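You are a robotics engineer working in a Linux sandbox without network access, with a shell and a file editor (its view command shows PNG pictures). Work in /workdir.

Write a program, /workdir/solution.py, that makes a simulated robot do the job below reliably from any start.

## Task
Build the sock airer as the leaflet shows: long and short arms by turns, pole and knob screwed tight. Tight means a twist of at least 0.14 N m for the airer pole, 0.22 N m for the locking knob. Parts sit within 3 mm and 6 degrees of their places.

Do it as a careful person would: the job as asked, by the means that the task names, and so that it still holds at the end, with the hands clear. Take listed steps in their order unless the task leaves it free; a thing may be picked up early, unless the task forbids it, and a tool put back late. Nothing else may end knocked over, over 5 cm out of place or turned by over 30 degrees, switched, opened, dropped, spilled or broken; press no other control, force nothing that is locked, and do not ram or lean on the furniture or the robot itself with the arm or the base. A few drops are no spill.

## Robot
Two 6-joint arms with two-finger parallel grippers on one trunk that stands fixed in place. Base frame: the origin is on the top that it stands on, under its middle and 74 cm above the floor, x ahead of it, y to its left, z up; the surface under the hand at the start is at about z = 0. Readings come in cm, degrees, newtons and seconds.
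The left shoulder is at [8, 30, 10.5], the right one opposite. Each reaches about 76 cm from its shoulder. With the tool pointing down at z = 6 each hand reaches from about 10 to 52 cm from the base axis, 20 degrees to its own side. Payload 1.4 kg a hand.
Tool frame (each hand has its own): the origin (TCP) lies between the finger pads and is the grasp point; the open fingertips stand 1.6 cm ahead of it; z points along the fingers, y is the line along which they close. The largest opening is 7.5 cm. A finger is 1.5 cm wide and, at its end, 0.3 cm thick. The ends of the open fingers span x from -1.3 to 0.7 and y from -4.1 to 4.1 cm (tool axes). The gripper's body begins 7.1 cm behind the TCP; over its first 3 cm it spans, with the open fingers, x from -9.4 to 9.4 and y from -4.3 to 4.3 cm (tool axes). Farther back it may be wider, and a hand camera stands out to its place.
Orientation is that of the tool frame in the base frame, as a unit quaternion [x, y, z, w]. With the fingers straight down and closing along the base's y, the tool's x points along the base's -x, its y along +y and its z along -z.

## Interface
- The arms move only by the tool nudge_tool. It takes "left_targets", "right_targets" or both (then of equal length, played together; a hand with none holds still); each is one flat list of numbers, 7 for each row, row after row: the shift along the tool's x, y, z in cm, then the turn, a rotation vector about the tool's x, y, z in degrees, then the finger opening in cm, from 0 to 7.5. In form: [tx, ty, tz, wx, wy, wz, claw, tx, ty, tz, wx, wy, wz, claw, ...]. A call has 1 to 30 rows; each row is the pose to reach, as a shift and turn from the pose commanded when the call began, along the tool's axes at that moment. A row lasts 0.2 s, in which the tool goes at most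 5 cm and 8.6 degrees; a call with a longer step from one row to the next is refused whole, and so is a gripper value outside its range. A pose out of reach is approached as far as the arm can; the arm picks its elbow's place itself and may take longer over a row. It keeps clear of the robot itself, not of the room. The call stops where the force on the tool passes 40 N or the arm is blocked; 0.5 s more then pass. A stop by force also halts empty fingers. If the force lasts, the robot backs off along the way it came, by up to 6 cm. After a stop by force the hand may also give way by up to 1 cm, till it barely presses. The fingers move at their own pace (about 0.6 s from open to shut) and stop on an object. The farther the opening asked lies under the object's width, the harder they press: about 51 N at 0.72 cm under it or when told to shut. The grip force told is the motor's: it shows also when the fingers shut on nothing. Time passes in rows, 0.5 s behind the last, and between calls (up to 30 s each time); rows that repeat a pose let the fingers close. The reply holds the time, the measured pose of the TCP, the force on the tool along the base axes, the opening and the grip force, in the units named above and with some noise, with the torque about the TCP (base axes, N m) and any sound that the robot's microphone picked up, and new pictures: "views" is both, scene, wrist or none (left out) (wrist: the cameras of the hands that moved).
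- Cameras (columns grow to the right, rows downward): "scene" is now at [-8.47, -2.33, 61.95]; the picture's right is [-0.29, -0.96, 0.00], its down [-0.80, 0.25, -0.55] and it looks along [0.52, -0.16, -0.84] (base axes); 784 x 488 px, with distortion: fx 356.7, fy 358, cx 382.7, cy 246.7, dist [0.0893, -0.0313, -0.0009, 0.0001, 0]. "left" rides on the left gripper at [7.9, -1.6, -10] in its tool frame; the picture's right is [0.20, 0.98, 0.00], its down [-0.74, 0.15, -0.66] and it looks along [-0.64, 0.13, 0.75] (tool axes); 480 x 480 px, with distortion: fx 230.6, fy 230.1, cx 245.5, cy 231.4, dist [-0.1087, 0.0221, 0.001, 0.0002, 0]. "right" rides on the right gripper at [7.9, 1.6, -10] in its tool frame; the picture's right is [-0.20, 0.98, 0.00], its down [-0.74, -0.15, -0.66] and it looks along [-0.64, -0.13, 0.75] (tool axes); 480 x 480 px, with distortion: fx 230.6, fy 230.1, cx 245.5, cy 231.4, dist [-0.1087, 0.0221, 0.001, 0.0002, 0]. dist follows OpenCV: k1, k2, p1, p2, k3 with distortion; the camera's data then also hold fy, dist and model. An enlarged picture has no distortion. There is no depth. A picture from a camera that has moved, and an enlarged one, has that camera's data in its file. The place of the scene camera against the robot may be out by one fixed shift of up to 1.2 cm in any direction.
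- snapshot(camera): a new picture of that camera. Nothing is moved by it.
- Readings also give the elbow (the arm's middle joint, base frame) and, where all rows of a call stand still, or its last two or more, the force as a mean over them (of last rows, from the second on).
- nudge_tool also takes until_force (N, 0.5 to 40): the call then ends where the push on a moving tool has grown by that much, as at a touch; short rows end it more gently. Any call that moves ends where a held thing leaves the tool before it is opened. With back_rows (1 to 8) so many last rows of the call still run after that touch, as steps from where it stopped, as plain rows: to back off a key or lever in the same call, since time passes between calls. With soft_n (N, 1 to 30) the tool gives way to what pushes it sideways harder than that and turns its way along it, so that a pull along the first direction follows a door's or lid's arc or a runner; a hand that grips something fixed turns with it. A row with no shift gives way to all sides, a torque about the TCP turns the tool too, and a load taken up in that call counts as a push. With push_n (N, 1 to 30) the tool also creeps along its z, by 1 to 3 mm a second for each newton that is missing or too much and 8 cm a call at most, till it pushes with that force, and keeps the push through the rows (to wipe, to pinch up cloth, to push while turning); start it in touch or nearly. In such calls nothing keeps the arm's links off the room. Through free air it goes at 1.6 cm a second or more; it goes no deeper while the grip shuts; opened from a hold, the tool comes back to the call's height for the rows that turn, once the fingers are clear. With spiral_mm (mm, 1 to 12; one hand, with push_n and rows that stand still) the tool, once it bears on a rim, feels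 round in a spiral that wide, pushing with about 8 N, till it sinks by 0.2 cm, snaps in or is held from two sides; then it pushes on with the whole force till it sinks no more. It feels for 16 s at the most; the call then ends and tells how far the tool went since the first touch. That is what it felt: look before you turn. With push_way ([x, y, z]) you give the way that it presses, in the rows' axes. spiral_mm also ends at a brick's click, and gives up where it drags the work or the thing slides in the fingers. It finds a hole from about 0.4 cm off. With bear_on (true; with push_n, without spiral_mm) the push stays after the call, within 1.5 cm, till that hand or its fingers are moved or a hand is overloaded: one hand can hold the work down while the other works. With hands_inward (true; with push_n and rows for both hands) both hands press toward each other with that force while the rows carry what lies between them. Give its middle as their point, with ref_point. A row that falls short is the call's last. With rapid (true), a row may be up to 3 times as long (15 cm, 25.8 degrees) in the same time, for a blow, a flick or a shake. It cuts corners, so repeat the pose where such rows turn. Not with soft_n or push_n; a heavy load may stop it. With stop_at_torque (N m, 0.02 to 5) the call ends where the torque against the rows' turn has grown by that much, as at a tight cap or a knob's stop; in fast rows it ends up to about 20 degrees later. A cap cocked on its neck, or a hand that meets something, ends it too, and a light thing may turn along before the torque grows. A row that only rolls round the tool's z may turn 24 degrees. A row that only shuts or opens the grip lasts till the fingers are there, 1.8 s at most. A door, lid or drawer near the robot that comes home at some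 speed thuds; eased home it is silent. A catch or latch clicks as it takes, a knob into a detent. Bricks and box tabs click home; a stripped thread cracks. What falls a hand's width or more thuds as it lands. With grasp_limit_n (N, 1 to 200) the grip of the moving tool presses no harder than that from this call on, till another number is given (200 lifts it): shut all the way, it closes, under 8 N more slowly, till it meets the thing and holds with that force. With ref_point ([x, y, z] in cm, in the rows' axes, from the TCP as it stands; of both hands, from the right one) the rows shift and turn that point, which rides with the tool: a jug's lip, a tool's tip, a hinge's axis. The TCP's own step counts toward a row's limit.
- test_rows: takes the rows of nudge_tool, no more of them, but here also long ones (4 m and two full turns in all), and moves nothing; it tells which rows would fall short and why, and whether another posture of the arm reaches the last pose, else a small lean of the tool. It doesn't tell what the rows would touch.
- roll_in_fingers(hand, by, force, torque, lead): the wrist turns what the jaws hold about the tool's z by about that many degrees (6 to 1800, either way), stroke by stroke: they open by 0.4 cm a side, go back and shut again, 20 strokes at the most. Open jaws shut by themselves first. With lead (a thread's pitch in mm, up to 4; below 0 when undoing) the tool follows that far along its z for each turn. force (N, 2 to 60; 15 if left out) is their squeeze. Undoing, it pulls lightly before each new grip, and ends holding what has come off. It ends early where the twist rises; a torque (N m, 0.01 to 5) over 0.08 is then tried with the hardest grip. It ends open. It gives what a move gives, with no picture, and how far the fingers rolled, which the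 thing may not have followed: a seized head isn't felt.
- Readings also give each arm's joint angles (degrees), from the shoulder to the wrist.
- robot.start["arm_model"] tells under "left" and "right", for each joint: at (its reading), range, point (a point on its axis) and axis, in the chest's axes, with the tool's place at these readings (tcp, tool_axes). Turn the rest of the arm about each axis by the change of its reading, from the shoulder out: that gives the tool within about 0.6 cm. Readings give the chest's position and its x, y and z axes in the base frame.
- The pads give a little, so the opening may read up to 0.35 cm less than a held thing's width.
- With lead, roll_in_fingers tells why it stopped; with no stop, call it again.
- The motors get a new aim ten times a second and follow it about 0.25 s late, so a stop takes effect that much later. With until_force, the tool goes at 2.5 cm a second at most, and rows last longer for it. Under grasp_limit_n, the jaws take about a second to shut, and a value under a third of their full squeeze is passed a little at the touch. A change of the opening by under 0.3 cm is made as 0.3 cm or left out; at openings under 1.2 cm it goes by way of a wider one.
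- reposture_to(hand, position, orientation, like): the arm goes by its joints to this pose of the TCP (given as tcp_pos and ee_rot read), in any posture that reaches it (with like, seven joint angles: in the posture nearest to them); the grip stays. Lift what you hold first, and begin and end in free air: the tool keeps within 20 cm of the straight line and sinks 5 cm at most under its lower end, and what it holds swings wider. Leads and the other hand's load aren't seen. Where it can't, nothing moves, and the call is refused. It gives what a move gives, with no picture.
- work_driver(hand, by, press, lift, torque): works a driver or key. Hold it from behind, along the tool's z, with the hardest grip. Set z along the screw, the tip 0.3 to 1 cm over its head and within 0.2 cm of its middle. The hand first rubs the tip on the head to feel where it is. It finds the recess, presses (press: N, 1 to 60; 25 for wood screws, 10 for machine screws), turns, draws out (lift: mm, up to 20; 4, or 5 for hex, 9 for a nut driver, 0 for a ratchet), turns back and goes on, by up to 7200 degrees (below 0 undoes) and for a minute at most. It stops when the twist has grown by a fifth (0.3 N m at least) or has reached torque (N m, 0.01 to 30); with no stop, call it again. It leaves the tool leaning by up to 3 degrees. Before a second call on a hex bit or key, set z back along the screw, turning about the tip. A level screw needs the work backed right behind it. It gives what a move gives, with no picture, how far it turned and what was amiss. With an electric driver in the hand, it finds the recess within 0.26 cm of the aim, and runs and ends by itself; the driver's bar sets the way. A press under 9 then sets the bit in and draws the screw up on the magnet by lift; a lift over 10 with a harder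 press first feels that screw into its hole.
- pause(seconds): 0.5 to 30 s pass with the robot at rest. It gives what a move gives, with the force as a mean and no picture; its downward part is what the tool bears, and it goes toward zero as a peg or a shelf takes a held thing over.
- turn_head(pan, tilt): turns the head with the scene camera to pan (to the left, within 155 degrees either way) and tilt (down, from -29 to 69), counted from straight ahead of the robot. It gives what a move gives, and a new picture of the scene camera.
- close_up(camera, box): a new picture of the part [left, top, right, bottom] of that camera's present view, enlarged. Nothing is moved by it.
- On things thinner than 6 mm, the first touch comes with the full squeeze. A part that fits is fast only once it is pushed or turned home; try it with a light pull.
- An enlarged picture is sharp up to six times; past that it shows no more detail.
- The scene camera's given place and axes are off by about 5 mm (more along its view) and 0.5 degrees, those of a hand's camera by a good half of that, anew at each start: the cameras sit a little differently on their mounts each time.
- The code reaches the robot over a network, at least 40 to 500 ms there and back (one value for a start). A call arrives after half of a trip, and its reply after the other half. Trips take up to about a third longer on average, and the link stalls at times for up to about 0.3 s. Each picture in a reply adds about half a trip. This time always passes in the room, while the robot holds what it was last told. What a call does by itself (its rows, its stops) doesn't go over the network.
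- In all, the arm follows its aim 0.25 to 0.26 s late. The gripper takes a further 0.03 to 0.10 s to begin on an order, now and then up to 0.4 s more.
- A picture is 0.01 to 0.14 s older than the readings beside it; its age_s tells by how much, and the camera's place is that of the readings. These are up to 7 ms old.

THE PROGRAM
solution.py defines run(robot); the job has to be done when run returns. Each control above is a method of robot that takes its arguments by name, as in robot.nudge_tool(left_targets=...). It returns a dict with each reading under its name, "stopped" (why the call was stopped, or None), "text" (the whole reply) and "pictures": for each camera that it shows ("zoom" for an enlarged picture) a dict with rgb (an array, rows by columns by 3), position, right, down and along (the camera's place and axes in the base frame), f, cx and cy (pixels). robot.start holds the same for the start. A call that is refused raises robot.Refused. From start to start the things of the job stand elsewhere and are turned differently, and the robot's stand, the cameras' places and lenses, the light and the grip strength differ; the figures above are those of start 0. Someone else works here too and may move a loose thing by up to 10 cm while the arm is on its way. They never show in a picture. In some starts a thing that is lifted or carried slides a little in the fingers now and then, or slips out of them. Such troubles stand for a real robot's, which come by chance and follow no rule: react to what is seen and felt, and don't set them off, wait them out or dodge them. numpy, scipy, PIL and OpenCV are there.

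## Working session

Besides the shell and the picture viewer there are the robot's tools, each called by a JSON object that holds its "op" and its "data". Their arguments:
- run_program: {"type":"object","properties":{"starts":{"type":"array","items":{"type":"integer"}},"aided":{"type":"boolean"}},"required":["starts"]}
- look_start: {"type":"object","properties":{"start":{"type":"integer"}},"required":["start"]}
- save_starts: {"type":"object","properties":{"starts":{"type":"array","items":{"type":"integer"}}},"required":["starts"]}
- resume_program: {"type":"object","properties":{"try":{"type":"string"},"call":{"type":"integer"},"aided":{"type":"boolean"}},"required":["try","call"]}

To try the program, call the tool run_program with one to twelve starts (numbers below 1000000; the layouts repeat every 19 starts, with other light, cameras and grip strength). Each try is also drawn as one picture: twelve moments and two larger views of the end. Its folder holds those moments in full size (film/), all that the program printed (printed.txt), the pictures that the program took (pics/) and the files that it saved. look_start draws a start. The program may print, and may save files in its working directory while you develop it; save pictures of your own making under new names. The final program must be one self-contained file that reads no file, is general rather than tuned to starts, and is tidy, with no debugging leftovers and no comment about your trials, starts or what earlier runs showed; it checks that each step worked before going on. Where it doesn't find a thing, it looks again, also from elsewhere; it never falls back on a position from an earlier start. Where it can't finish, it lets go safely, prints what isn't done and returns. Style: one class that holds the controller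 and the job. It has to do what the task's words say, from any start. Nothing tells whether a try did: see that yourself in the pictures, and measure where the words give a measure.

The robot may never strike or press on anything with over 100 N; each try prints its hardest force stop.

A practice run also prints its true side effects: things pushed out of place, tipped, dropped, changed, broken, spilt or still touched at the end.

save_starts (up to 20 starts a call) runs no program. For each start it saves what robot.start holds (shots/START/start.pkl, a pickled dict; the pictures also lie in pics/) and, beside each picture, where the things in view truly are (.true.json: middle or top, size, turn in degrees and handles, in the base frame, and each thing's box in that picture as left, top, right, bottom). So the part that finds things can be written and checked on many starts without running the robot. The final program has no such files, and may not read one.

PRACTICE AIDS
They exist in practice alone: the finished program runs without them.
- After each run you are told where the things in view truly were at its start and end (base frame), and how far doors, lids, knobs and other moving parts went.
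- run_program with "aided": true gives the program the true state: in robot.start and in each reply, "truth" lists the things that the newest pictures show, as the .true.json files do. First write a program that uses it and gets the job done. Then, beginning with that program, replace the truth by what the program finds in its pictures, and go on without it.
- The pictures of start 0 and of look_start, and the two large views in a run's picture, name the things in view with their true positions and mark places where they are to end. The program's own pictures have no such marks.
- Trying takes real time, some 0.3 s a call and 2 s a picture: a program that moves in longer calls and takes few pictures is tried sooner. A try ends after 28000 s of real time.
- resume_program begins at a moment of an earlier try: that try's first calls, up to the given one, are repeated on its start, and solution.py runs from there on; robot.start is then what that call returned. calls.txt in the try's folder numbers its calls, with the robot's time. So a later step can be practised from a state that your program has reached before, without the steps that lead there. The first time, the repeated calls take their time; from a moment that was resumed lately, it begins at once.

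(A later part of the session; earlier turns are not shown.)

```bash
cd /workdir/dev; cat p3_find.py p4_take.py
```

```text
    # ------------------------------------------------------------ finding things

    def park(self, hand):
        """Takes an arm out of the way and out of the scene camera's view."""
        if norm(self.where(hand)[:3, 3] - PARKS[hand][0]) > 4:
            self.travel(hand, tool_pose(*PARKS[hand], 20))

    def face(self, pan=-16, tilt=55):
        """Turns the head. Tells whether it had to move."""
        if norm(np.subtract(self.now["head pan, tilt"], (pan, tilt))) < 1:
            return False
        self.take_readings(self.robot.turn_head(pan=pan, tilt=tilt))
        self.loosen("scene", sigmas(0.3, 0.3, 0.3, 0.3))
        self.lenses["scene"] = self.now["pictures"]["scene"]
        return True

    def snapshot(self, camera):
        return self.robot.snapshot(camera=camera)["pictures"][camera]

    def outlooks(self):
        """Pictures of the bench from ever more places: the head's camera first, then the hands'."""
        for hand in HANDS:
            self.park(hand)
        for head in ((-16, 55), (-55, 55), (20, 60)):
            yield "scene", self.lenses["scene"] if self.face(*head) else self.snapshot("scene")
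        self.face(-45, 58)
        for hand, position, yaw in OUTLOOKS:
            with suppress(Setback):
                self.park(OTHER[hand])
                self.travel(hand, tool_pose(position, yaw, 5))
            yield hand, self.snapshot(hand)
            if hand == "right":
                yield "scene", self.snapshot("scene")

    def covered(self, camera, picture, colour):
        """Which pixels show the robot, the leaflet or a known part of this colour."""
        mask = np.zeros(picture["rgb"].shape[:2], np.uint8)
        back = inv(self.where(camera + " camera"))
        spheres = np.vstack([self.body(h, self.arms[h].angles, self.now[h + "_opening"]) for h in HANDS] + [POST])
        clouds = [(spheres[:, :3], spheres[:, 3] + 0.6)]
        clouds += [(apply(self.where(name), part.shape.cloud), 0.45) for name, part in self.parts.items()
                   if part.shape.colour in (colour, "paper") or colour == "paper"]
        for points, radii in clouds:
            local = apply(back, points)
            sizes = picture["f"] * radii / np.maximum(local[:, 2], 1)
            ahead = local[:, 2] > 4 + radii
            for pixel, size in zip(project(picture, local[ahead]).astype(int).tolist(), sizes[ahead]):
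                cv2.circle(mask, pixel, int(size + 1), 1, -1)
        return mask > 0

    def rests(self, kind, fallen):
        """The ways a thing may lie: its pose, its turns about the vertical, and the doubt in a sighting of it.
        A fallen part may also be propped on something, or have stayed on top of the airer."""
        shape = self.shapes[kind]
        if kind == "leaflet":
            return [(shift(), range(-45, 46, 4), sigmas(0.3, 4, 1.5, 0.1))]
        if kind in ARM_LENGTH:
            rests = [(shift(-shape.middle[0], 0, RACK_TOP), range(0, 360, 6), sigmas(0.3, 4, 1, 0.03))]
        else:
            boarded = kind in ("pole", "knob")
            rests = [(shift(z=0.5 * boarded), [0], sigmas(0.05, 13, 2.5 if kind == "pole" else 1, 0.02 + boarded / 2))]
        for lie in tumbles(kind) if fallen and kind in HANDLING else ():
            step = 6 if shape.radius > 5 else 20 if abs(lie[2, 2]) < 0.9 else 360
            yaws, spin = range(0, 360, step), min(0.6 * step, 13)
            rests.append((laid(shape, lie), yaws, sigmas(0.5, spin, 0.7, 0.03)))
            for level in (2.2, 20.0) if "hub" in self.done else (2.2,):
                rests.append((shift(z=level) @ laid(shape, lie), yaws, sigmas(11, 1.5 * spin, 0.6, 1.8)))
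        return rests

    def sightings(self, kind, fallen, camera, picture, maps):
        """Poses, the likeliest first, at which the picture's colours suggest a part of this kind."""
        shape, near = self.shapes[kind], cv2.dilate(maps["own"], np.ones((5, 5)))
        around = 0.3 * (maps["wood"] - 1) - 0.7 * maps[shape.colour]
        back = inv(self.where(camera + " camera"))
        pitch = 1.0 if kind in ("foot", "leaflet") else 0.4
        grid = np.stack(np.meshgrid(*map(np.arange, *BENCH, (pitch, pitch)), [0.0]), -1).reshape(-1, 3)
        found = []
        for number, (rest, yaws, sigma) in enumerate(self.rests(kind, fallen)):
            middle = apply(rest, shape.sketch[:CORE]).mean(0)
            places = grid if middle[2] < 18 else grid[norm(grid - self.where("foot")[:3, 3], axis=1) < 11]
            places = places[sample(near, project(picture, apply(back, places + UP * middle[2]))) > 0.6]
            for yaw in yaws if len(places) else ():
                lie = turn("z", yaw) @ shift(*-middle[:2]) @ rest
                sketches = apply(back, places)[:, None] + apply(lie, shape.sketch) @ back[:3, :3].T
                scores = likeness(picture, maps["own"], around, sketches)
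                for _ in range(4):
                    best = scores.argmax()
                    found.append(SimpleNamespace(
                        score=scores[best], rest=number, yaw=yaw, sigma=sigma, pose=shift(*places[best]) @ lie,
                        ray=unit(apply(back, places[best] + UP * middle[2]))))
                    scores[norm(places - places[best], axis=1) < 3] = -1
        return sorted((guess for guess in found if guess.score > 0.2), key=lambda guess: -guess.score)

    def tint(self, name, camera, picture, colours):
        """The mean of a map of the picture over a part."""
        core = apply(self.relation(name, camera + " camera")[0], self.parts[name].shape.sketch[:CORE])
        return sample(colours, project(picture, core)).mean()

    def ends(self, name):
        return apply(self.where(name), np.outer([0, 2], self.parts[name].shape.middle))

    def evidence(self, name, camera, picture, share):
        """How much speaks for a fit: many matching edges, and a place above the bench."""
        sunk = lowest(self.parts[name].shape, self.where(name)) < -1.2
        return 0 if sunk else max(share - 0.35, 0) * len(self.edges_of(name, camera, picture)[0])

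    def turn_over(self, name, camera, picture, share):
        """Tries whether a part matches the picture better in another attitude. Gives its best match."""
        most = self.evidence(name, camera, picture, share)
        for _ in range(3):
            part, best = self.parts[name], None
            centre = shift(*part.shape.sketch[:CORE].mean(0))
            for spin in turnovers(kind_of(name)) if share < SURE else ():
                before = self.belief()
                self.put(name, part.parent, part.pose @ centre @ spin @ inv(centre))
                self.loosen(name, [0.2, 0.12, 0.12, 1.0, 1.0, 1.0], centre)
                match = self.fit(camera, picture, [name]).get(name, 0)
                evidence = self.evidence(name, camera, picture, match)
                if evidence > 1.1 * most:
                    most, share, best = evidence, match, self.belief()
                self.believe(before)
            if best is None:
                break
            self.believe(best)
        return share

    def weigh(self, name, guess, camera, zoom, picture, own):
        """Fits a guess to an enlarged picture. Gives the evidence for it and the belief that would follow."""
        before, evidence = self.belief(), 0.0
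        self.put(name, None, guess.pose)
        middle, propped = apply(guess.pose, self.parts[name].shape.middle), guess.sigma[5] > 1
        axes = pointing(middle, middle - self.where(camera + " camera")[:3, 3] if propped else UP)
        self.loosen(name, guess.sigma, inv(guess.pose) @ axes)
        self.loosen(name, sigmas(0, 13 * (self.parts[name].shape.period == 45), 0, 0))
        share = self.fit(camera, zoom, [name], need=0.55).get(name, 0)
        if share and all(norm(self.ends(name) - ends, axis=1).max() > 1.2 for ends in self.refuted):
            evidence = ((share - 0.4) * len(self.edges_of(name, camera, zoom)[0]) * (0.88 if propped else 1)
                        * np.clip(4 * self.tint(name, camera, picture, own) - 1.4, 0, 1))
        after = self.belief()
        self.believe(before)
        return evidence, after

    def identify(self, name, fallen, camera, picture):
        """Checks the likeliest sightings by a close look each. Tells whether the part was found."""
        shape, maps = self.shapes[kind_of(name)], colour_maps(picture["rgb"])
        own = maps["own"] = maps[shape.colour] * ~self.covered(camera, picture, shape.colour)
        if fallen:
            own *= bench_map(maps["wood"])
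        found = self.sightings(kind_of(name), fallen, camera, picture, maps)
        for _ in range(4):
            if not found:
                break
            first, guesses, others = found[0], [], []
            distance = norm(apply(first.pose, shape.middle) - self.where(camera + " camera")[:3, 3])
            for guess in found:
                if norm(guess.ray - first.ray) * distance > 2.5:
                    others.append(guess)
                elif guess.score > first.score - 0.3 and all(
                        guess.rest != other.rest or abs(wrap(guess.yaw - other.yaw)) > 30 for other in guesses):
                    guesses.append(guess)
            found = others
            zoom = self.enlarge(camera, apply(first.pose, shape.sketch), 1 + 1.5 * first.sigma[3])
            trials = [self.weigh(name, guess, camera, zoom, picture, own) for guess in guesses[:24] if zoom]
            evidence, belief = max(trials, key=lambda trial: trial[0], default=(0, None))
            if evidence:
                self.believe(belief)
                return True
        return False

    def take_stock(self, camera):
        """Looks once, from where the camera is, for all parts that are missing."""
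        picture = self.snapshot(camera)
        for name in ORDER:
            if name not in self.parts:
                self.identify(name, True, camera, picture)

    def find(self, wanted, others=(), fallen=True):
        """Looks for a thing till it is found, and for the others on the way."""
        for camera, picture in self.outlooks():
            for name in (wanted, *others):
                if name not in self.parts:
                    self.identify(name, fallen, camera, picture)
            if wanted in self.parts:
                break
        self.face()
        if wanted not in self.parts:
            self.refuted.clear()
            raise Setback(f"the {wanted} is nowhere to be seen")

    def survey(self):
        """Finds the parts as they are laid out, and notes the fixtures that they stand on."""
        self.find("foot", ["leaflet", "pole", "hub", "cover", *ARMS, "knob"], fallen=False)
        for kind in ARM_LENGTH:
            arms = [self.where(name) for name in ARMS if kind in name and name in self.parts]
            if arms:
                middle = np.mean(arms, 0)
                self.put("rack " + kind, None, upright((*middle[:2, 3], 0), heading(middle)))
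        if "pole" in self.parts and "rack short" in self.parts:
            under = upright((*self.where("pole")[:2, 3], 0), heading(self.where("rack short")))
            self.put("board", None, under @ shift(y=7.5))
        self.take_stock("scene")

    def spot(self, name, camera, doubts, axes=None, need=0.55):
        """Looks at a known part, allowing for ever greater doubts till it matches well. Tells whether it is there."""
        axes = pointing(self.parts[name].shape.middle, self.where(name)[2, :3]) if axes is None else axes
        best, belief = 0, self.belief()
        for sigma in doubts:
            before = self.belief()
            self.loosen(name, sigma, axes)
            shares = self.look(camera, [name], margin=1.5 + 1.5 * sigma[3], need=max(need, best + 0.06))
            if shares:
                best, belief = shares[name], self.belief()
            self.believe(before)
            if best > 0.8:
                break
        self.believe(belief)
        return best > 0

    def read_hub(self):
        """Sees by the blue arms on it how the hub is turned."""
        arms = [name for name in self.mounted() if name in ARMS]
        picture, hub = self.snapshot("scene"), self.where("hub")
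        maps, back = colour_maps(picture["rgb"]), inv(self.where("scene camera"))
        yaws, scores = np.arange(-180, 180, 2), 0
        for name in arms:
            shape = self.parts[name].shape
            sketches = [apply(back @ hub @ turn("z", yaw) @ self.seats[name], shape.sketch) for yaw in yaws]
            scores += likeness(picture, maps[shape.colour], -0.7 * maps[shape.colour], np.array(sketches))
        self.parts["hub"].pose = self.parts["hub"].pose @ turn("z", yaws[np.argmax(scores - np.abs(yaws) / 900)])
        self.loosen("hub", sigmas(0.5, 2.5, 0.02, 0.01))
        self.look("scene", ["hub", "pole", *arms], margin=4)

    # ------------------------------------------------------------ taking and setting down

    def away(self, hand, goal, back=0.0, up=0.0):
        """goal drawn back along the fingers and raised, leaning outward where the arm is short of reach."""
        plane = upright(goal[:3, 3], self.bearing(hand, goal[:3, 3]))
        places = []
        for rate in (0, 0.7, 1.4, 2.1):
            place = shift(z=up) @ plane @ turn("y", -rate * (back + up)) @ inv(plane) @ goal @ shift(z=-back)
            places.append((self.inverse(hand, place)[1], place))
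            if places[-1][0] > 8:
                break
        return max(places, key=lambda p: p[0])[1]

    def ease(self, hand, goal, gaps, opening, margin=0.0):
        """How freely the hand can come to goal and leave it; below 0 it can't."""
        worst = 1.5
        for back, up in ((0, 0), (8, 0), (3, 0), (0, 1.5), (4, 1.5)):
            angles, room = self.inverse(hand, self.away(hand, goal, back, up) if back + up else goal)
            things, bench = gaps(angles, opening)[:, :-6] - margin
            if any(norm(angles - barred) < 12 for barred in self.arms[hand].barred):
                return -1
            worst = min(worst, (room - 3) / 10, things[:20].min() + 0.1, things[20:].min() - 0.2,
                        bench[20:].min() - 0.5)
            if worst < 0:
                break
        return worst

    def clears(self, hand, name, hold, place):
        """Whether the gripper stays above whatever the part lies on at this place."""
        spheres = placed(place @ hold.pose, self.gripper(hand, hold.gape))
        bottoms = spheres[:, 2] - spheres[:, 3]
        return bottoms[20:].min() > 0.5 and bottoms.min() > lowest(self.parts[name].shape, place) + 0.05

    def apart(self, left, right):
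        """The gap between the grippers as they come to, and leave, these two holds on one part."""
        sweeps = [np.vstack([placed(hold.pose @ shift(z=-back), self.gripper(hand, opening)) for back, opening
                             in ((0, hold.width), (0, hold.gape), (2, hold.gape), (5, hold.gape))])
                  for hand, hold in zip(HANDS, (left, right))]
        return clearance(*sweeps).min()

    def detour(self, hand, name, hold):
        """What it takes, short of a handover, to get from this hold to a proper one in the right hand."""
        if hand == "right" and hold.proper:
            return 0
        lie = tumbles(kind_of(name))[0]
        return RETAKE if max((lie @ hold.pose)[2, [0, 2]]) < 0.25 and self.clears(hand, name, hold, lie) else NO_PLAN

    def choose(self, name, place, proper=False):
        """The best hand and hold to take a part from this place, if there is one."""
        options, feasible = [], []
        for hand in ["right"] if proper else HANDS:
            gaps, bearing = self.gauge(hand, [name], parked=True), self.bearing(hand, place[:3, 3])
            for hold in self.holds[kind_of(name)]:
                tool = place @ hold.pose
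                aside = abs(wrap(tool_yaw(tool) - bearing))
                if hold.proper >= proper and tool[2, 2] < -0.5 and aside < 120 and self.clears(hand, name, hold, place):
                    options.append((self.detour(hand, name, hold), hold.cost + aside / 150, hand, hold, gaps))
        for detour, cost, hand, hold, gaps in sorted(options, key=lambda option: option[:2]):
            if all(detour + cost - 1.5 < sum(other[:2]) for other in feasible):
                ease = self.ease(hand, place @ hold.pose, gaps, hold.gape)
                if ease >= (0.1 if proper else -0.25):
                    feasible.append((detour, cost - ease + 20 * max(-ease, 0), hand, hold))
        best, least = None, np.inf
        for detour, cost, hand, hold in sorted(feasible, key=lambda option: sum(option[:2]))[:40]:
            exchange = detour == NO_PLAN and self.exchange(hand, name, hold, least - cost)
            cost += exchange.cost if exchange else detour
            if cost < least:
                best, least = (hand, hold), cost
        return best

    def pads(self, hand, name):
        """The frame between the pads, on the part that they hold."""
        return self.relation(hand, name)[0] @ shift(z=self.arms[hand].hold.depth)

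    def relocate(self, hand, name):
        """Looks for a part that the hand's camera doesn't show where it was seen before."""
        print(f"The {name} isn't where it was seen.")
        self.refuted.append(self.ends(name))
        self.forget(name)
        self.take_stock(hand)
        self.take_stock("scene")

    def pick(self, hand, name, hold):
        """Takes a part from where it lies, or from the other hand."""
        giver = self.parts[name].parent
        if giver is None:
            self.park(OTHER[hand])
        self.arms[hand].hold = hold
        self.travel(hand, self.away(hand, self.where(name) @ hold.pose, 8), hold.gape)
        for back in (3, 0):
            if not self.spot(name, hand, [np.zeros(6), sigmas(2, 4, 1.0, 0.5)], need=0.5):
                if giver:
                    raise Setback(f"the {name} isn't in the {giver} hand as it was")
                return self.relocate(hand, name)
            goal = self.where(name) @ hold.pose
            if back and self.ease(hand, goal, self.gauge(hand, [name, giver]), hold.gape) < -0.3:
                return print(f"The {name} has to be taken another way.")
            self.move(hand, self.away(hand, goal, back), speed=1.2)
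        for _ in range(2):
            touching = giver is None and self.now[hand + "_contact_force"][2] > 6.5
            if touching:
                goal[2, 3] = self.where(hand)[2, 3] + 0.15
            if touching or norm((goal - self.where(hand))[:3, 3]) > 0.17:
                self.move(hand, goal)
        self.note_state("at", name, hand)
        if abs(self.set_grip(hand, 0, 40) - hold.width) > 0.4:
            raise Setback(f"the {hand} hand missed the {name}")
        self.note_state("shut", name, hand)
        seen = self.relation(hand, name)[0]
        held = turn("z", 0 if name in ARMS else wrap(tool_yaw(seen) - tool_yaw(hold.pose))) @ hold.pose
        slid = to_step(inv(held) @ seen) * [0, 1, 0, 1, 0, 1]
        self.put(name, hand, inv(held @ from_step(slid)), sigmas(0.3, 0.3, 0.02, 0.02))
        self.seats.pop(name, None)
        self.refuted.clear()
        self.loosen(name, [0, 0.03, 0, 0.1, 0, 0.1], self.pads(hand, name))
        if giver:
            self.withdraw(giver)
        else:
            here, up = self.where(hand), HANDLING[kind_of(name)].clear if self.where(name)[2, 3] > 15 else 1.5
            self.move(hand, self.away(hand, here, up=up), self.away(hand, here, 4, up), speed=1.0)
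        self.check_hold(hand, name)

    def grips(self, hand):
        return self.now[hand + "_grip_force"] > 8 and self.now[hand + "_opening"] > 0.5

    def check_hold(self, hand, name):
        """Makes sure that the part is in the hand, and sees how it lies there."""
        if not self.grips(hand):
            raise Setback(f"the {name} slipped out of the {hand} hand")
        slides = np.outer([0.1, 0.6, 1.5], [0.02, 0.35, 0.02, 1, 0.1, 1])
        if not self.spot(name, hand, slides, self.pads(hand, name), need=0.5):
            raise Setback(f"the {name} isn't in the {hand} hand as it was")
        self.note_state("held", name, hand)

    def ready(self, name):
        """Whether the part lies in the right hand as it has to for fitting."""
        hold, how = self.arms["right"].hold, HANDLING[kind_of(name)]
        if self.parts[name].parent != "right" or not hold.proper:
            return False
        pads = self.pads("right", name)
        return abs(lean(pads) - lean(hold.pose)) < 9 and norm(pads[:3, 3] - how.point) < 1.3

    def withdraw(self, hand, distance=6):
        self.set_grip(hand, self.arms[hand].hold.gape)
        self.move(hand, self.away(hand, self.where(hand), distance), speed=1.5)

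    def free_places(self, hand, name, lie):
        """Poses on free bench, the nearest first, at which the hand can leave its part in this attitude."""
        shape, gape = self.parts[name].shape, self.arms[hand].hold.gape
        lie, grasp = laid(shape, lie), self.relation(hand, name)[0]
        gaps = self.gauge(hand, [name], parked=True)
        things = cKDTree(np.vstack([apply(self.where(n), p.shape.cloud)[:, :2]
                                    for n, p in self.parts.items() if n != name]))
        spots = np.stack(np.meshgrid(np.arange(16, 56, 2.5), np.arange(-66, 30, 2.5)), -1).reshape(-1, 2)
        costs = (norm(spots - self.where(name)[:2, 3], axis=1) - 3 * np.minimum(things.query(spots)[0], 9)
                 + 3 * np.maximum(abs(norm(spots - self.arms["right"].points[0, :2], axis=1) - 33) - 9, 0))
        for k, aside in product(np.argsort(costs), (0, -30, 30, -60, 60, -85, 85, -105, 105)):
            place = upright((*spots[k], 0), self.bearing(hand, spots[k]) + aside - tool_yaw(lie @ grasp)) @ lie
            if things.query(apply(place, shape.sketch)[:, :2])[0].min() > 2.5 and self.ease(hand, place @ grasp, gaps, gape) > 0.3:
                yield place

    def lower(self, hand, name, place, height):
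        self.move(hand, shift(z=height) @ place @ self.relation(hand, name)[0], speed=0.6)
        self.note_state("down", name, None)
        self.put(name, None, place, sigmas(0.05, 3, 0.4, 0.02))
        self.withdraw(hand)

    def stand(self, hand, name):
        """Stands the held part where the right hand can take it properly. Tells whether there was such a place."""
        able = self.detour(hand, name, self.arms[hand].hold) <= RETAKE
        for place in islice(self.free_places(hand, name, tumbles(kind_of(name))[0]), 400 * able):
            if self.choose(name, place, proper=True):
                self.park(OTHER[hand])
                self.travel(hand, shift(z=3) @ place @ self.relation(hand, name)[0])
                self.check_hold(hand, name)
                self.lower(hand, name, place, -0.15)
                if not self.spot(name, hand, [np.zeros(6)], need=0.5):
                    raise Setback(f"the {name} doesn't stand as it was set down")
                return True
        return False

    def put_away(self, hand):
        """Lays the held part on free bench from just above it, with the fingers pointing down."""
        name = self.held(hand)
        lie = tool_pose((0, 0, 0), 0, 20) @ self.relation(name, hand)[0]
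        place = next(self.free_places(hand, name, lie), None)
        if place is None:
            raise Setback(f"there is no room to lay the {name} down")
        self.park(OTHER[hand])
        self.travel(hand, shift(z=4) @ place @ self.relation(hand, name)[0])
        self.lower(hand, name, place, 0.3)
        self.forget(name)

    def meeting(self, name, holds):
        """A low pose in free air at which both hands can have these holds on the part, if there is one."""
        places, merit = self.stances @ inv(holds["left"].pose), 1.5
        for hand, back in product(("right", "left"), (0, 8)):
            room = self.inverse(hand, places @ (holds[hand].pose @ shift(z=-back)))[1]
            merit = np.minimum(merit, (room - 8) / 10)
            places, merit = places[merit > 0], merit[merit > 0]
        gaps = {hand: self.gauge(hand, [name, *HANDS]) for hand in HANDS if len(places)}
        for place in places[np.argsort(places[:, 2, 3] / 15 - merit)][::len(places) // 150 + 1]:
            if lowest(self.parts[name].shape, place) > 6 and all(
                    self.ease(hand, place @ hold.pose, gaps[hand], hold.gape, 1.5) > 0 for hand, hold in holds.items()):
                bodies = [[self.body(hand, self.inverse(hand, place @ hold.pose @ shift(z=-back))[0], hold.gape, [name])
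                           for back in (0, 8)] for hand, hold in holds.items()]
                if all(clearance(a[-LINKS:], b).min() > 3.3 for a, b in (*product(*bodies), *product(*bodies[::-1]))):
                    return place
        return None

    def exchange(self, giver, name, mine, budget=NO_PLAN):
        """The best way to pass a part on from this hold, if there is one that costs less than budget."""
        taker, options = OTHER[giver], []
        for hold in self.holds[kind_of(name)] if budget > HANDOVER + RETAKE * (taker == "left") else ():
            cost, holds = HANDOVER + self.detour(taker, name, hold), {giver: mine, taker: hold}
            gap = self.apart(holds["left"], holds["right"]) if cost < min(budget, NO_PLAN) else 0
            if gap > 0.3:
                options.append((cost + hold.cost - min(gap, 1.2), cost, holds))
        for _, cost, holds in sorted(options, key=lambda option: option[0])[:25]:
            place = self.meeting(name, holds)
            if place is not None:
                return SimpleNamespace(cost=cost, hold=holds[taker], place=place)
        return None

    def hand_over(self, giver, name):
        """Passes the part to the other hand, for a better hold. Tells whether there was a way to."""
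        mine = copy(self.arms[giver].hold)
        mine.pose = self.relation(giver, name)[0]
        exchange = self.exchange(giver, name, mine)
        if exchange:
            self.park(OTHER[giver])
            self.travel(giver, exchange.place @ mine.pose)
            self.check_hold(giver, name)
            self.pick(OTHER[giver], name, exchange.hold)
        return bool(exchange)

    def fetch(self, name):
        """Gets the part into the right hand, held as it has to be for fitting."""
        for _ in range(7):
            if name not in self.parts:
                self.find(name, ORDER)
            hand = self.parts[name].parent
            if self.ready(name):
                return self.park("left")
            if hand is None:
                choice = self.choose(name, self.where(name))
                if not choice:
                    raise Setback(f"neither hand can take the {name}")
                self.pick(choice[0], name, choice[1])
            elif not (self.stand(hand, name) or self.hand_over(hand, name)):
                self.put_away(hand)
        raise Setback(f"the {name} can't be got into the right hold")
```

```bash
cd /workdir/dev; cat p5_fit.py; cat dbg.py
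```

```text
    # ------------------------------------------------------------ fitting

    def reach_line(self):
        """The heading in which the right arm reaches to the airer."""
        return self.bearing("right", self.where("foot")[:3, 3])

    def over(self, name, height):
        """The tool's pose that holds the part this far over its seat."""
        base = self.where(HANDLING[kind_of(name)].base)
        return base @ shift(z=height) @ self.seats[name] @ self.relation("right", name)[0]

    def offset(self, name):
        """How far the part's tip is from where it belongs, in the seat's axes."""
        how = HANDLING[kind_of(name)]
        return apply(inv(self.seats[name]) @ self.relation(name, how.base)[0], how.tip) - how.tip

    def mounted(self):
        return [name for name, part in self.parts.items() if part.parent not in (None, *HANDS)]

    def settle(self):
        """Allows for the play of the parts that lie loose on the airer. An arm sags a little in its pocket."""
        for name in self.mounted():
            if name in ARMS and name in self.done:
                self.put(name, "hub", self.seats[name] @ SAG, sigmas(1.2, 1.2, 0.04, 0.04))
            elif name not in THREADS:
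                self.loosen(name, sigmas(0.5, 1.0, 0.02, 0.01))

    def watch(self, name, cameras=("right", "scene")):
        """Looks at a part and its place together."""
        how = HANDLING[kind_of(name)]
        points = [apply(self.where(name), how.tip), apply(self.where(how.base) @ self.seats[name], how.tip)]
        if name in ARMS:
            points.append(apply(self.where(name), (2, 0, 0)))
        if self.parts[name].parent == "right":
            self.loosen(name, [0.002, 0.02, 0.002, 0.05, 0.01, 0.05], self.pads("right", name))
        self.loosen("foot", sigmas(0, 0, 0.03, 0))
        self.settle()
        names = list(dict.fromkeys([name, how.base, *self.mounted()]))
        seen = [len(self.look(camera, names, points, margin=3.5)) > 1 for camera in cameras]
        self.note_state("watch", name, how.base)
        if not any(seen):
            raise Setback(f"the {name} and its place don't look as they should")

    def creep(self, name, low):
        """Lowers the held part in short steps, keeping its tip over its place against the joints' friction."""
        for _ in range(8):
            miss = self.offset(name)
            if miss[2] < low + 0.06 and norm(miss[:2]) < 0.055:
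                break
            here, goal = self.where("right"), self.over(name, max(miss[2] - 0.2, low))
            self.move("right", between(shift(z=goal[2, 3] - here[2, 3]) @ here, goal, 0.6))

    def start_in(self, name):
        """Brings the held part over its place and lowers it till it is in by half a centimetre."""
        how = HANDLING[kind_of(name)]
        self.travel("right", self.over(name, how.clear))
        self.check_hold("right", name)
        if not self.ready(name):
            raise Setback(f"the {name} has slid too far in the fingers")
        self.watch(name, ["right"])
        for _ in range(5):
            self.move("right", self.over(name, how.rim + 0.6), speed=1.0)
            self.watch(name)
            self.creep(name, how.rim + 0.1)
            self.note_state("crept", name, how.base)
            self.move("right", shift(z=how.rim - 0.55 - self.offset(name)[2]) @ self.where("right"), speed=0.3)
            self.watch(name)
            if self.offset(name)[2] < how.rim - 0.2:
                return
        raise Setback(f"the {name} doesn't go in")

    def push_home(self, name):
        base = HANDLING[kind_of(name)].base
        for _ in range(4):
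            self.move("right", self.over(name, -0.12), speed=0.6)
            self.watch(name)
            if self.offset(name)[2] < 0.1:
                return self.put(name, base, self.relation(name, base)[0], sigmas(0.5, 1, 0.02, 0.05))
        raise Setback(f"the {name} doesn't go home")

    def twist(self):
        """The torque against the right hand's clockwise turn round the airer's axis, in N m."""
        lever = (self.where("right") - self.where("pole"))[:3, 3] / 100
        return self.now["right_wrist_torque"][2] + np.cross(lever, self.now["right_contact_force"])[2]

    def screw_grip(self, name, turned):
        """The tool's pose on a part on its thread, turned from the line of reach."""
        how = HANDLING[name]
        return (tool_pose(apply(self.where(name), how.point), self.reach_line() + turned, how.tilts[0])
                @ shift(z=-how.depth))

    def stroke(self, name, degrees, **options):
        """Turns the gripped part clockwise, following its thread."""
        lead, start = THREADS[name][0] / 360, self.where("right")
        stopped = self.move("right", *arc(start, self.where("pole"), -degrees, -lead * degrees), spin=8.0, **options)
        turned = wrap(tool_yaw(start) - tool_yaw(self.where("right")))
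        self.parts[name].pose = self.parts[name].pose @ upright((0, 0, -lead * turned), -turned)
        return stopped

    def regrip(self, name, force):
        grip, here = self.screw_grip(name, HANDLING[name].aside), self.where("right")
        self.move("right", *arc(here, self.where("pole"), wrap(tool_yaw(grip) - tool_yaw(here)))[:-1], grip, spin=8.0)
        if abs(self.set_grip("right", 0, force) - HANDLING[name].width) > 0.4:
            raise Setback(f"the right hand missed the {name}")

    def tighten(self, name, friction):
        """Turns on in short steps till the twist is well over what counts as tight. Tells whether it got there.
        No stop is used for this, as the arm springs back from one and would undo the turn."""
        tight, twists = THREADS[name][1], [0.0]
        for _ in range(28):
            self.stroke(name, 2.5)
            twists.append(self.twist() - friction)
            if np.mean(twists[-3:]) > 1.9 * tight or np.sum(np.array(twists) > 1.4 * tight) > 8:
                break
        print(f"The {name} took a twist of {np.mean(twists[-3:]):.2f} N m.")
        self.note_state(f"twists {np.round(twists, 2)} friction {friction:.2f}", name, HANDLING[name].base)
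        return np.mean(twists[-3:]) > 1.3 * tight

    def screw(self, name):
        """Turns the part down its thread, stroke by stroke, and tightens it on its seat."""
        how, stop, frictions = HANDLING[name], 0.22, []
        if self.parts[name].parent == "right":
            self.put(name, how.base, self.seats[name] @ shift(z=self.offset(name)[2]), sigmas(0.1, 0, 0.01, 0.05))
        else:
            self.arms["right"].hold = self.holds[name][0]
            self.travel("right", self.away("right", self.screw_grip(name, 0), 5), how.gape)
            self.watch(name)
            self.move("right", self.screw_grip(name, 0), speed=1.0)
            self.regrip(name, 35)
        for count in range(70):
            stopped = self.stroke(name, 2 * how.aside, stop_at_torque=stop)
            self.note_state(f"stroke {self.twist():.2f}", name, how.base)
            if not stopped:
                frictions.append(self.twist())
            self.set_grip("right", how.width + 1.2)
            if stopped or count % 10 == 0:
                self.loosen(name, sigmas(0, 13 * (name == "knob"), 0, 0.1))
                self.watch(name, ["right"])
            self.regrip(name, 35)
            if stopped and self.offset(name)[2] < 0.25:
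                if self.tighten(name, np.median(frictions or [0.1])):
                    return
                self.set_grip("right", how.width + 1.2)
                self.regrip(name, 35)
            stop = min(stop + 0.03 * stopped, 0.4)
        raise Setback(f"the {name} doesn't come tight")

    def aside(self, name):
        """The heading, from the line of reach, at which an arm goes in. No long arm is to point at a near shoulder."""
        distance = norm(self.where("foot")[:2, 3] - self.arms["right"].points[0, :2])
        return np.interp(distance, (19, 24), (18, ARM.aside)) if "short" in name else ARM.aside

    def pocket(self, name):
        """The seat of the next free pocket for this arm, and how far it lies to the left of where it is wanted."""
        taken = {round(heading(self.seats[n]) / 45) % 8: kind_of(n) for n in self.mounted() if n in ARMS}
        wanted = self.reach_line() + self.aside(name) - heading(self.where("hub"))
        ahead = {k: (45 * k - wanted + 35) % 360 - 35 for k in range(8) if k not in taken
                 and all((k - j) % 2 == (kind != kind_of(name)) for j, kind in taken.items())}
        k = min(ahead, key=ahead.get)
        return turn("z", 45 * k) @ shift(ARM_ROOT, 0, ARM.seat), ahead[k]

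    def swing(self, degrees):
        """Turns the hub clockwise by an arm that lies loosely between the fingers."""
        self.set_grip("right", 1.5)
        self.move("right", *arc(self.where("right"), self.where("hub"), -degrees - 6 * np.sign(degrees)))
        self.parts["hub"].pose = self.parts["hub"].pose @ turn("z", -degrees)
        self.loosen("hub", sigmas(0, 3, 0, 0))

    def turn_hub(self, degrees):
        """Comes back to whichever arm on the hub is handiest, and turns the hub clockwise by it."""
        hub, hold = self.where("hub"), self.holds["long"][0]
        gaps, options = self.gauge("right", ["hub", *ARMS]), []
        for name, yaw in product(set(self.mounted()) & set(ARMS), (0, 180)):
            grasp = tool_pose((6, 0, -0.6), yaw, 30) @ shift(z=-hold.depth)
            ends = [hub @ turn("z", -t * degrees) @ self.seats[name] @ grasp for t in (0, 1.1)]
            options.append((min(self.ease("right", end, gaps, hold.gape) for end in ends) - yaw / 900, name, grasp))
        _, name, grasp = max(options, key=lambda option: option[0])
        self.arms["right"].hold = hold
        self.travel("right", self.away("right", self.where(name) @ grasp, 5), hold.gape)
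        self.watch(name)
        self.move("right", self.where(name) @ grasp, speed=1.0)
        self.swing(degrees)
        self.withdraw("right", 5)
        self.watch(name)

    def present_pocket(self, name):
        """Turns the hub till a pocket for this arm is within reach. An arm that lies on the airer is laid aside."""
        for _ in range(6):
            if self.pocket(name)[1] < 25:
                return
            if name not in self.parts:
                self.find(name)
            if self.parts[name].parent or self.where(name)[2, 3] > 12:
                self.fetch(name)
                self.put_away("right")
            else:
                self.turn_hub(np.clip(wrap(self.pocket(name)[1]), -45, 45))
        raise Setback("the hub doesn't turn")

    def seated(self, name):
        """Whether the part is on its seat, or on its thread on the way there."""
        how = HANDLING[kind_of(name)]
        miss = (inv(self.seats[name]) @ self.relation(name, how.base)[0])[:3, 3]
        slack = how.rim if name in THREADS.keys() - self.done else 0
        return norm(miss[:2]) < 0.3 and abs(miss[2]) < 0.25 + slack and lean(self.where(name)) < 6

    def mount(self, name):
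        """Fits one part, and sees that it stays on its seat with the hand off it."""
        how = HANDLING[kind_of(name)]
        if name not in self.mounted():
            if name in ARMS:
                self.present_pocket(name)
            self.fetch(name)
            facing = tool_yaw(self.where(how.base) @ self.relation("right", name)[0])
            self.seats[name] = (self.pocket(name)[0] if name in ARMS
                                else upright((0, 0, how.seat), self.reach_line() + how.aside - facing))
            self.start_in(name)
            if name not in THREADS:
                self.push_home(name)
            if name in ARMS:
                following = [arm for arm in ARMS if arm not in self.mounted()]
                ahead = self.pocket(following[0])[1] if following else self.aside(name)
                if ahead > 15:
                    self.swing(min(ahead, 95))
        if name in THREADS:
            self.screw(name)
        self.withdraw("right", 5)
        self.loosen(name, sigmas(0.5, 0, 0.02, 0.1))
        self.watch(name)
        if not self.seated(name):
            raise Setback(f"the {name} doesn't sit right")
        self.done.add(name)

    # ------------------------------------------------------------ the job as a whole

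    def retreat(self, hand):
        """Lifts a held part out of its place, or opens an empty hand and draws it back from things."""
        name, here, hold = self.held(hand), self.where(hand), self.arms[hand].hold
        if name in self.seats and norm(self.offset(name)[:2]) < 1.5:
            rise = HANDLING[kind_of(name)].clear - self.offset(name)[2]
            self.move(hand, shift(z=max(rise, 0)) @ here, speed=1.0)
        elif hold and not name:
            self.set_grip(hand, hold.gape)
            gaps = self.gauge(hand)
            ways = [here, self.away(hand, here, back=5), self.away(hand, here, up=4)]
            self.move(hand, max(ways, key=lambda way: min(gaps(self.inverse(hand, way)[0], hold.gape).min(), 3)))

    def verify(self, name, picture):
        """Looks whether a part is where it was. One that was let go near its seat may have fallen into it."""
        base, shape, screwed = HANDLING[kind_of(name)].base, self.shapes[kind_of(name)], name in THREADS
        if name not in self.parts and name in self.seats and base in ("foot", *self.done):
            self.put(name, base, self.seats[name] @ shift(z=0.5 * screwed), sigmas(2, 1, 0.05, 0.4 if screwed else 0.1))
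        if name not in self.parts:
            return
        mounted, spin = name in self.mounted(), 13 * (shape.period == 45)
        doubts = [sigmas(0, spin, 0, 0), sigmas(4, spin + 2, 0.3, 0.6)] if mounted else [sigmas(1, spin + 1, 0.2, 0.1)]
        if not self.spot(name, "scene", doubts, need=0.58):
            self.forget(name)
        elif mounted and name not in self.done:
            if self.tint(name, "scene", picture, colour_maps(picture["rgb"])[shape.colour]) < 0.6:
                self.forget(name)
            elif not self.seated(name):
                self.put(name, None, self.where(name), sigmas(2, 2, 0.3, 0.3))
            elif not screwed:
                self.done.add(name)

    def review(self):
        """Looks the bench and the airer over, but for the parts that are held or pinned down by others."""
        for hand in HANDS:
            self.park(hand)
        self.face()
        if not self.spot("foot", "scene", [sigmas(0, 0, 0.2, 0), sigmas(0, 0, 5, 0)]):
            raise Setback("the foot isn't where it was")
        fixed = {self.held(hand) for hand in HANDS} | (self.done & set(THREADS))
        if self.done & set(ARMS):
            self.settle()
            self.read_hub()
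            fixed |= {"hub", *ARMS} if "cover" in self.done else {"hub"}
        picture = self.snapshot("scene")
        for name in ORDER:
            if name not in fixed:
                self.verify(name, picture)
        self.take_stock("scene")

    def recover(self):
        """Gets back to a known state after a setback."""
        for hand in HANDS:
            name = self.held(hand)
            if name and not self.grips(hand):
                self.forget(name)
        for hand in sorted(HANDS, key=lambda hand: self.held(hand) is not None):
            self.retreat(hand)
            if self.held(hand):
                try:
                    self.check_hold(hand, self.held(hand))
                except Setback:
                    self.put_away(hand)
        self.review()

    def next_part(self):
        """The leaflet's next part. Of like arms, one that was begun comes first, then the nearest to the airer."""
        def distance(name):
            if name not in self.parts or self.parts[name].parent or name in self.seats:
                return 0
            return norm((self.where(name) - self.where("foot"))[:2, 3])

        left = [name for name in ORDER if name not in self.done]
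        return min((name for name in left if kind_of(name) == kind_of(left[0])), key=distance)

    def build(self):
        """Fits part after part, recovering from each setback, till all is done or nothing helps."""
        setbacks, troubled = 0, False
        while len(self.done) < len(ORDER) and setbacks < 10:
            try:
                if "foot" not in self.parts:
                    self.survey()
                elif troubled:
                    self.recover()
                troubled = False
                name = self.next_part()
                self.mount(name)
                print(f"The {name} is fitted.")
                if name in ARMS and self.done >= set(ARMS):
                    self.review()
                setbacks = 0
            except (Setback, self.robot.Refused) as setback:
                print(f"Setback: {setback}.")
                setbacks, troubled = setbacks + 1, True

    def finish(self):
        """Lets go of everything, takes the hands clear and tells how the job stands."""
        for hand in HANDS:
            with suppress(Setback, self.robot.Refused):
                self.retreat(hand)
                if self.held(hand):
                    self.put_away(hand)
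                self.park(hand)
        missing = [name for name in ORDER if name not in self.done or not self.seated(name)]
        print("Not fitted: " + ", ".join(missing) + "." if missing else "The airer is built.")

    def note_state(self, *what):
        pass
import os,json,pickle,traceback,sys
from airer import *
import rec
from rec import Rec
np.set_printoptions(linewidth=200,suppress=True)
class Dev(SockAirer):
    out='ov'; logf=None
    def log(s,*a):
        if s.robot.robot is None: print(*a); return
        if Dev.logf is None: Dev.logf=open('dev.txt','w')
        print(*a,file=Dev.logf,flush=True)
    def note(s,camera,picture,shares,surprise):
        n=s.robot.n
        if getattr(s,'quiet',0): return
        s.log(f'[{n}] fit {camera} x{picture["f"]/s.lenses[camera]["f"]:.1f}',' '.join(f'{k.replace(" ","")}:{v:.2f}' for k,v in shares.items() if v or k==next(iter(shares))),f'sur {surprise:.1f}')
        if s.robot.robot is not None and n<=s.robot.upto: return
        im=picture['rgb'][:,:,::-1].copy()
        for k,name in enumerate(shares):
            pts,_=s.edges_of(name,camera,picture)
            for a in project(picture,apply(s.relation(name,camera+' camera')[0],pts)): cv2.circle(im,(int(a[0]*16),int(a[1]*16)),10,[(0,0,255),(0,255,0),(0,255,255)][min(k,2)],-1,cv2.LINE_AA,4)
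        os.makedirs(s.out,exist_ok=True); f=f'{s.out}/{n:04d}.jpg'
        if getattr(s,'lastn',None)==n: s.k+=1; f=f'{s.out}/{n:04d}_{s.k}.jpg'
        else: s.k=0
        s.lastn=n; cv2.imwrite(f,im)
    def note_state(s,tag,name,rel):
        seat=s.seats.get(name) if rel else None
        h=rel if rel in HANDS else s.parts[name].parent if s.parts[name].parent in HANDS else 'right'; r=s.now
        m,g=s.relation(name,rel); sd=np.sqrt(np.diag(g@s.cov@g.T))
        if rel in HANDS:
            hold=s.arms[rel].hold; d=to_step(inv(hold.pose)@inv(m)); txt=f'{rel} dev {d[3:].round(2)} {np.degrees(d[:3]).round(1)}'
        elif seat is not None: txt=f'off {s.offset(name).round(2)} {np.degrees(to_step(inv(seat)@m)[:3]).round(1)}'
        else: txt=f'at {m[:3,3].round(2)}'
        s.log(f'[{s.robot.n}] {tag} {name} {txt} sd {sd[3:].max():.2f} F{r[h+"_contact_force"]} Tz {r[h+"_wrist_torque"][2]} o{r[h+"_opening"]} g{r[h+"_grip_force"]}',r['stopped'] or '',*[l for l in r['text'].split('\n') if 'sound' in l or 'hear' in l])
    def show(s,name,rel=None):
        m,g=s.relation(name,rel); st=to_step(m); sd=np.sqrt(np.diag(g@s.cov@g.T))
        s.log(f'   {name}@{rel}',st[3:].round(2),np.degrees(st[:3]).round(1),'sd',sd[3:].round(3),np.degrees(sd[:3]).round(2))
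    def truth(s,*names):
        for t in s.robot.snapshot(camera='scene').get('truth') or []:
            if any(n in t['name'] for n in names): s.log('   TRUE',t['name'],t['centre'],t['yaw'],t['tilt'],t['foot_top_z'])
    def checkpoint(s,tag):
        s.log(f'== checkpoint {tag} call {s.robot.n} t={s.now["time_s"]}')
        if s.robot.robot is None: return
        d={k:v for k,v in s.__dict__.items() if k not in('robot','shapes','holds','stances')}; d=dict(d,parts={n:SimpleNamespace(**{k:v for k,v in vars(p).items() if k!='shape'}) for n,p in s.parts.items()})
        pickle.dump((s.robot.n,d),open(f'ck_{tag.replace(" ","")}.pkl','wb'))
    @classmethod
    def restore(c,robot,run,tag,upto=0,replay=None):
        n,d=pickle.load(open(rec.folder(run)+f'/ck_{tag.replace(" ","")}.pkl','rb'))
        s=c.__new__(c); s.__dict__.update(d); s.shapes=make_shapes(); s.holds={k:make_holds(k) for k in HANDLING}
        if not hasattr(s,'done'):
            s.done={n for n in s.parts if s.parts[n].parent not in (None,*HANDS)}
            for a in s.arms.values(): a.hold=None
        s.__dict__.setdefault('refuted',[])
        for hand,arm in s.arms.items():
            arm.__dict__.setdefault('barred',[])
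            arm.unfolded = s.unfold(hand, arm.tool); arm.senses = np.sign(wrap(s.unfold(hand, s.forward(hand, arm.zero + 5)[0]) - arm.unfolded))
        for k,p in s.parts.items(): p.shape=s.shapes[kind_of(k)]
        if not hasattr(s,'first_cov'): s.first_cov=SockAirer(SimpleNamespace(start=rec.fill(rec.load(run)[0]))).first_cov
        s.stances=s.sample_stances()
        s.robot=Rec(robot,(replay or run) if upto else None,upto,n); return s
    def mount(s,name):
        s.checkpoint(name); s.cur=name; return super().mount(name)
    def pick(s,hand,name,hold):
        s.log(f'-- pick {name} {hand} from {s.parts[name].parent}',s.desc(name),'hold',hold.pose[:3,3].round(1),f'tilt {180-lean(hold.pose):.0f}','proper'*hold.proper); return super().pick(hand,name,hold)
    def desc(s,name):
        m=s.where(name); return f'mid {apply(m,s.parts[name].shape.middle).round(1)} lean {lean(m):.0f} low {lowest(s.parts[name].shape,m):.1f} x {m[:3,0].round(2)}'
    def identify(s,name,fallen,camera,picture):
        ok=super().identify(name,fallen,camera,picture)
        if fallen: s.log(f'-- identify {name} {camera}:',s.desc(name) if ok else None)
        return ok
    def weigh(s,name,guess,camera,picture,*a):
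        s.quiet=True; r=super().weigh(name,guess,camera,picture,*a); s.quiet=False
        if r[0]>getattr(s,'bestev',{}).get(s.robot.n,0):
            s.bestev={s.robot.n:r[0]}; b=s.belief(); s.believe(tuple(copy(x) for x in r[1])); s.note(camera,picture,{name:r[0]},guess.rest); s.believe(b)
        return r
    def tint(s,name,*a):
        t=super().tint(name,*a)
        if not getattr(s,'quiet',0): s.log(f'   tint {name} {t:.2f}')
        return t
    def recover(s):
        s.log('== RECOVER',s.why); s.checkpoint(f'rec{s.robot.n}'); super().recover()
        if s.robot.start.get('truth') is not None:
            for t in s.robot.snapshot(camera='scene').get('truth') or []:
                if 'leaf' not in t['name'] and (t['tilt'] and t['tilt']>4 or kind_of(getattr(s,'cur','pole')) in t['name'] and (s.cur not in ARMS or t['foot_top_z'][0]<1 or 1.3<t['foot_top_z'][0]<16.4)): s.log('   TRUE',t['name'],t['centre'],t['yaw'],t['tilt'],t['foot_top_z'])
        s.log('   missing',[n for n in ORDER if n not in s.parts],'done',len(s.done))
    hazard=0; drops=0
    def play(s,hand,postures,grip=None,**o):
        name=s.held(hand)
        if name and s.hazard and s.drops>0 and len(postures)>2 and s.grips(hand) and not s.grips(OTHER[hand]):
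            k=int(s.rng.exponential(1/s.hazard*(s.bias.get(kind_of(name),1))))+1
            if k<len(postures):
                s.drops-=1; super().play(hand,postures[:k]); s.log(f'!! INJECT drop {name}',s.desc(name)); s.set_grip(hand,min(OPEN,s.arms[hand].hold.width+1.5))
                raise Setback('injected drop')
        return super().play(hand,postures,grip,**o)
    why=''
_init=Setback.__init__
def _i(e,*a): Dev.why=a[0]; _init(e,*a)
Setback.__init__=_i
def whole(s,drops=0,hazard=1/60,seed=None,bias={}):
    import time,builtins; t=time.time(); c=time.process_time()
    s.drops,s.hazard,s.bias=drops,hazard,bias; s.rng=np.random.default_rng(seed if seed is not None else abs(hash(os.getcwd()))%99999)
    import airer
    def pr(*a):
        s.log('PRINT',*a)
        if 'is fitted' not in a[0]: builtins.print(*(x[:110] for x in a))
    airer.print=pr
    try: s.build(); s.finish()
    except Exception:
        print(traceback.format_exc()[-700:]); s.log(traceback.format_exc())
    s.checkpoint('end'); print(f'real {time.time()-t:.0f} cpu {time.process_time()-c:.0f}')
```

```bash
cd /workdir/dev; cat /tmp/sub.py; cat rec.py | head -70; cat make_final.py; ls /workdir/runs | grep 027; ls /workdir/runs/027_start15{3,5,6,8,9}/ck_rec* | tr '\n' ' '
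```

```text
def sub(p,*pairs):
    p='/workdir/dev/'+p; s=open(p).read()
    for a,b in zip(pairs[::2],pairs[1::2]):
        assert s.count(a)==1,(p,a,s.count(a))
        s=s.replace(a,b)
    open(p,'w').write(s)
def method(p,name,text):
    import re
    p='/workdir/dev/'+p; s=open(p).read()
    m=re.search(r'^    def '+name+r'\(.*?(?=^    def |^    @|^    # ---|\Z)',s,re.S|re.M); assert m,name
    s=s[:m.start()]+(text.strip('\n')+'\n'+('\n' if m.end()<len(s) else '') if text else '')+s[m.end():]
    open(p,'w').write(s)
"""development only: record replies / replay them. log = {n: (name,kw,reply|refusal,picture files)}"""
import pickle,os,cv2,numpy as np,copy,glob
class Refused(Exception): pass
def strip(r):
    r=dict(r)
    if 'pictures' in r: r['pictures']={c:{k:v for k,v in p.items() if k!='rgb'} for c,p in r['pictures'].items()}
    return r
class Rec:
    def __init__(s,robot,replay=None,upto=0,n=0):
        s.robot=robot; s.Refused=robot.Refused if robot else Refused
        s.old=load(replay) if replay else None; s.upto=upto; s.n=n
        s.f=open('log.pkl','wb') if robot else None
        if n: return
        if s.old: s.start=fill(s.old[0]); s.put(s.old[0])
        else: s.start=robot.start; s.put(s.entry('start',{},robot.start))
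    def entry(s,name,kw,r):
        files={}
        for c,p in (r.get('pictures') or {}).items():
            os.makedirs('img',exist_ok=True)
            files[c]=os.path.abspath(f'img/{s.n:04d}_{c}.png'); cv2.imwrite(files[c],p['rgb'][:,:,::-1],[cv2.IMWRITE_PNG_COMPRESSION,1])
        return (name,kw,strip(r),files)
    def put(s,e):
        if s.f: pickle.dump((s.n,e),s.f); s.f.flush()
    def __getattr__(s,name):
        def call(**kw):
            s.n+=1
            if s.old and s.n<=s.upto:
                if s.n not in s.old: raise SystemExit('log ends')
                e=s.old[s.n]
                if e[0]!=name: raise SystemExit(f'replay diverges at {s.n}: {name} vs {e[0]}')
                s.put(e)
                if isinstance(e[2],str): raise s.Refused(e[2])
                return fill(e)
            if s.robot is None: raise SystemExit('replay done')
            try: r=getattr(s.robot,name)(**kw)
            except s.Refused as x:
                s.put((name,kw,str(x),{})); raise
            s.put(s.entry(name,kw,r)); return r
        return call
def folder(run): return glob.glob(f'/workdir/runs/{int(run):03d}_*' if isinstance(run,int) else f'/workdir/runs/{run}')[0]
def load(run):
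    L={}
    with open(folder(run)+'/log.pkl','rb') as f:
        while True:
            try: e=pickle.load(f)
            except EOFError: return L
            if len(e)==2: L[e[0]]=e[1]
            else: L[len(L)]=e
def fill(e):
    r=copy.deepcopy(e[2])
    for c,f in e[3].items(): r['pictures'][c]['rgb']=cv2.imread(f)[:,:,::-1].copy()
    return r
import re
s=open('/workdir/dev/airer.py').read()
s=re.sub(r'\n    def note(_state)?\(self, \*what\):\n        pass\n','',s)
s=re.sub(r'^ *self\.note(_state)?\(.*\n','',s,flags=re.M)
s=s.rstrip()+'''


def run(robot):
    airer = SockAirer(robot)
    airer.build()
    airer.finish()
'''
assert 'note_state' not in s and 'self.note' not in s
open('/workdir/dev/final.py','w').write(s)
print(len(s.split('\n')),'lines; long:',[i+1 for i,l in enumerate(s.split('\n')) if len(l)>120])
027_start152
027_start153
027_start154
027_start155
027_start156
027_start157
027_start158
027_start159
027_start160
027_start161
027_start162
027_start163
/workdir/runs/027_start153/ck_rec1043.pkl /workdir/runs/027_start153/ck_rec1252.pkl /workdir/runs/027_start153/ck_rec1326.pkl /workdir/runs/027_start153/ck_rec1417.pkl /workdir/runs/027_start153/ck_rec1505.pkl /workdir/runs/027_start153/ck_rec343.pkl /workdir/runs/027_start153/ck_rec379.pkl /workdir/runs/027_start153/ck_rec470.pkl /workdir/runs/027_start153/ck_rec545.pkl /workdir/runs/027_start153/ck_rec614.pkl /workdir/runs/027_start153/ck_rec722.pkl /workdir/runs/027_start153/ck_rec798.pkl /workdir/runs/027_start153/ck_rec866.pkl /workdir/runs/027_start153/ck_rec959.pkl /workdir/runs/027_start155/ck_rec122.pkl /workdir/runs/027_start155/ck_rec153.pkl /workdir/runs/027_start155/ck_rec419.pkl /workdir/runs/027_start155/ck_rec453.pkl /workdir/runs/027_start155/ck_rec461.pkl /workdir/runs/027_start155/ck_rec468.pkl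 /workdir/runs/027_start155/ck_rec475.pkl /workdir/runs/027_start155/ck_rec482.pkl /workdir/runs/027_start155/ck_rec489.pkl /workdir/runs/027_start155/ck_rec496.pkl /workdir/runs/027_start155/ck_rec503.pkl /workdir/runs/027_start156/ck_rec1038.pkl /workdir/runs/027_start156/ck_rec1108.pkl /workdir/runs/027_start156/ck_rec1182.pkl /workdir/runs/027_start156/ck_rec1250.pkl /workdir/runs/027_start156/ck_rec1324.pkl /workdir/runs/027_start156/ck_rec297.pkl /workdir/runs/027_start156/ck_rec318.pkl /workdir/runs/027_start156/ck_rec336.pkl /workdir/runs/027_start156/ck_rec369.pkl /workdir/runs/027_start156/ck_rec444.pkl /workdir/runs/027_start156/ck_rec519.pkl /workdir/runs/027_start156/ck_rec587.pkl /workdir/runs/027_start156/ck_rec753.pkl /workdir/runs/027_start156/ck_rec822.pkl /workdir/runs/027_start156/ck_rec896.pkl /workdir/runs/027_start156/ck_rec964.pkl /workdir/runs/027_start158/ck_rec104.pkl /workdir/runs/027_start158/ck_rec122.pkl /workdir/runs/027_start158/ck_rec140.pkl /workdir/runs/027_start158/ck_rec158.pkl /workdir/runs/027_start158/ck_rec176.pkl /workdir/runs/027_start158/ck_rec29.pkl /workdir/runs/027_start158/ck_rec50.pkl /workdir/runs/027_start158/ck_rec68.pkl /workdir/runs/027_start158/ck_rec86.pkl /workdir/runs/027_start159/ck_rec102.pkl /workdir/runs/027_start159/ck_rec133.pkl /workdir/runs/027_start159/ck_rec203.pkl /workdir/runs/027_start159/ck_rec233.pkl /workdir/runs/027_start159/ck_rec263.pkl /workdir/runs/027_start159/ck_rec293.pkl /workdir/runs/027_start159/ck_rec31.pkl /workdir/runs/027_start159/ck_rec323.pkl /workdir/runs/027_start159/ck_rec71.pkl 
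```

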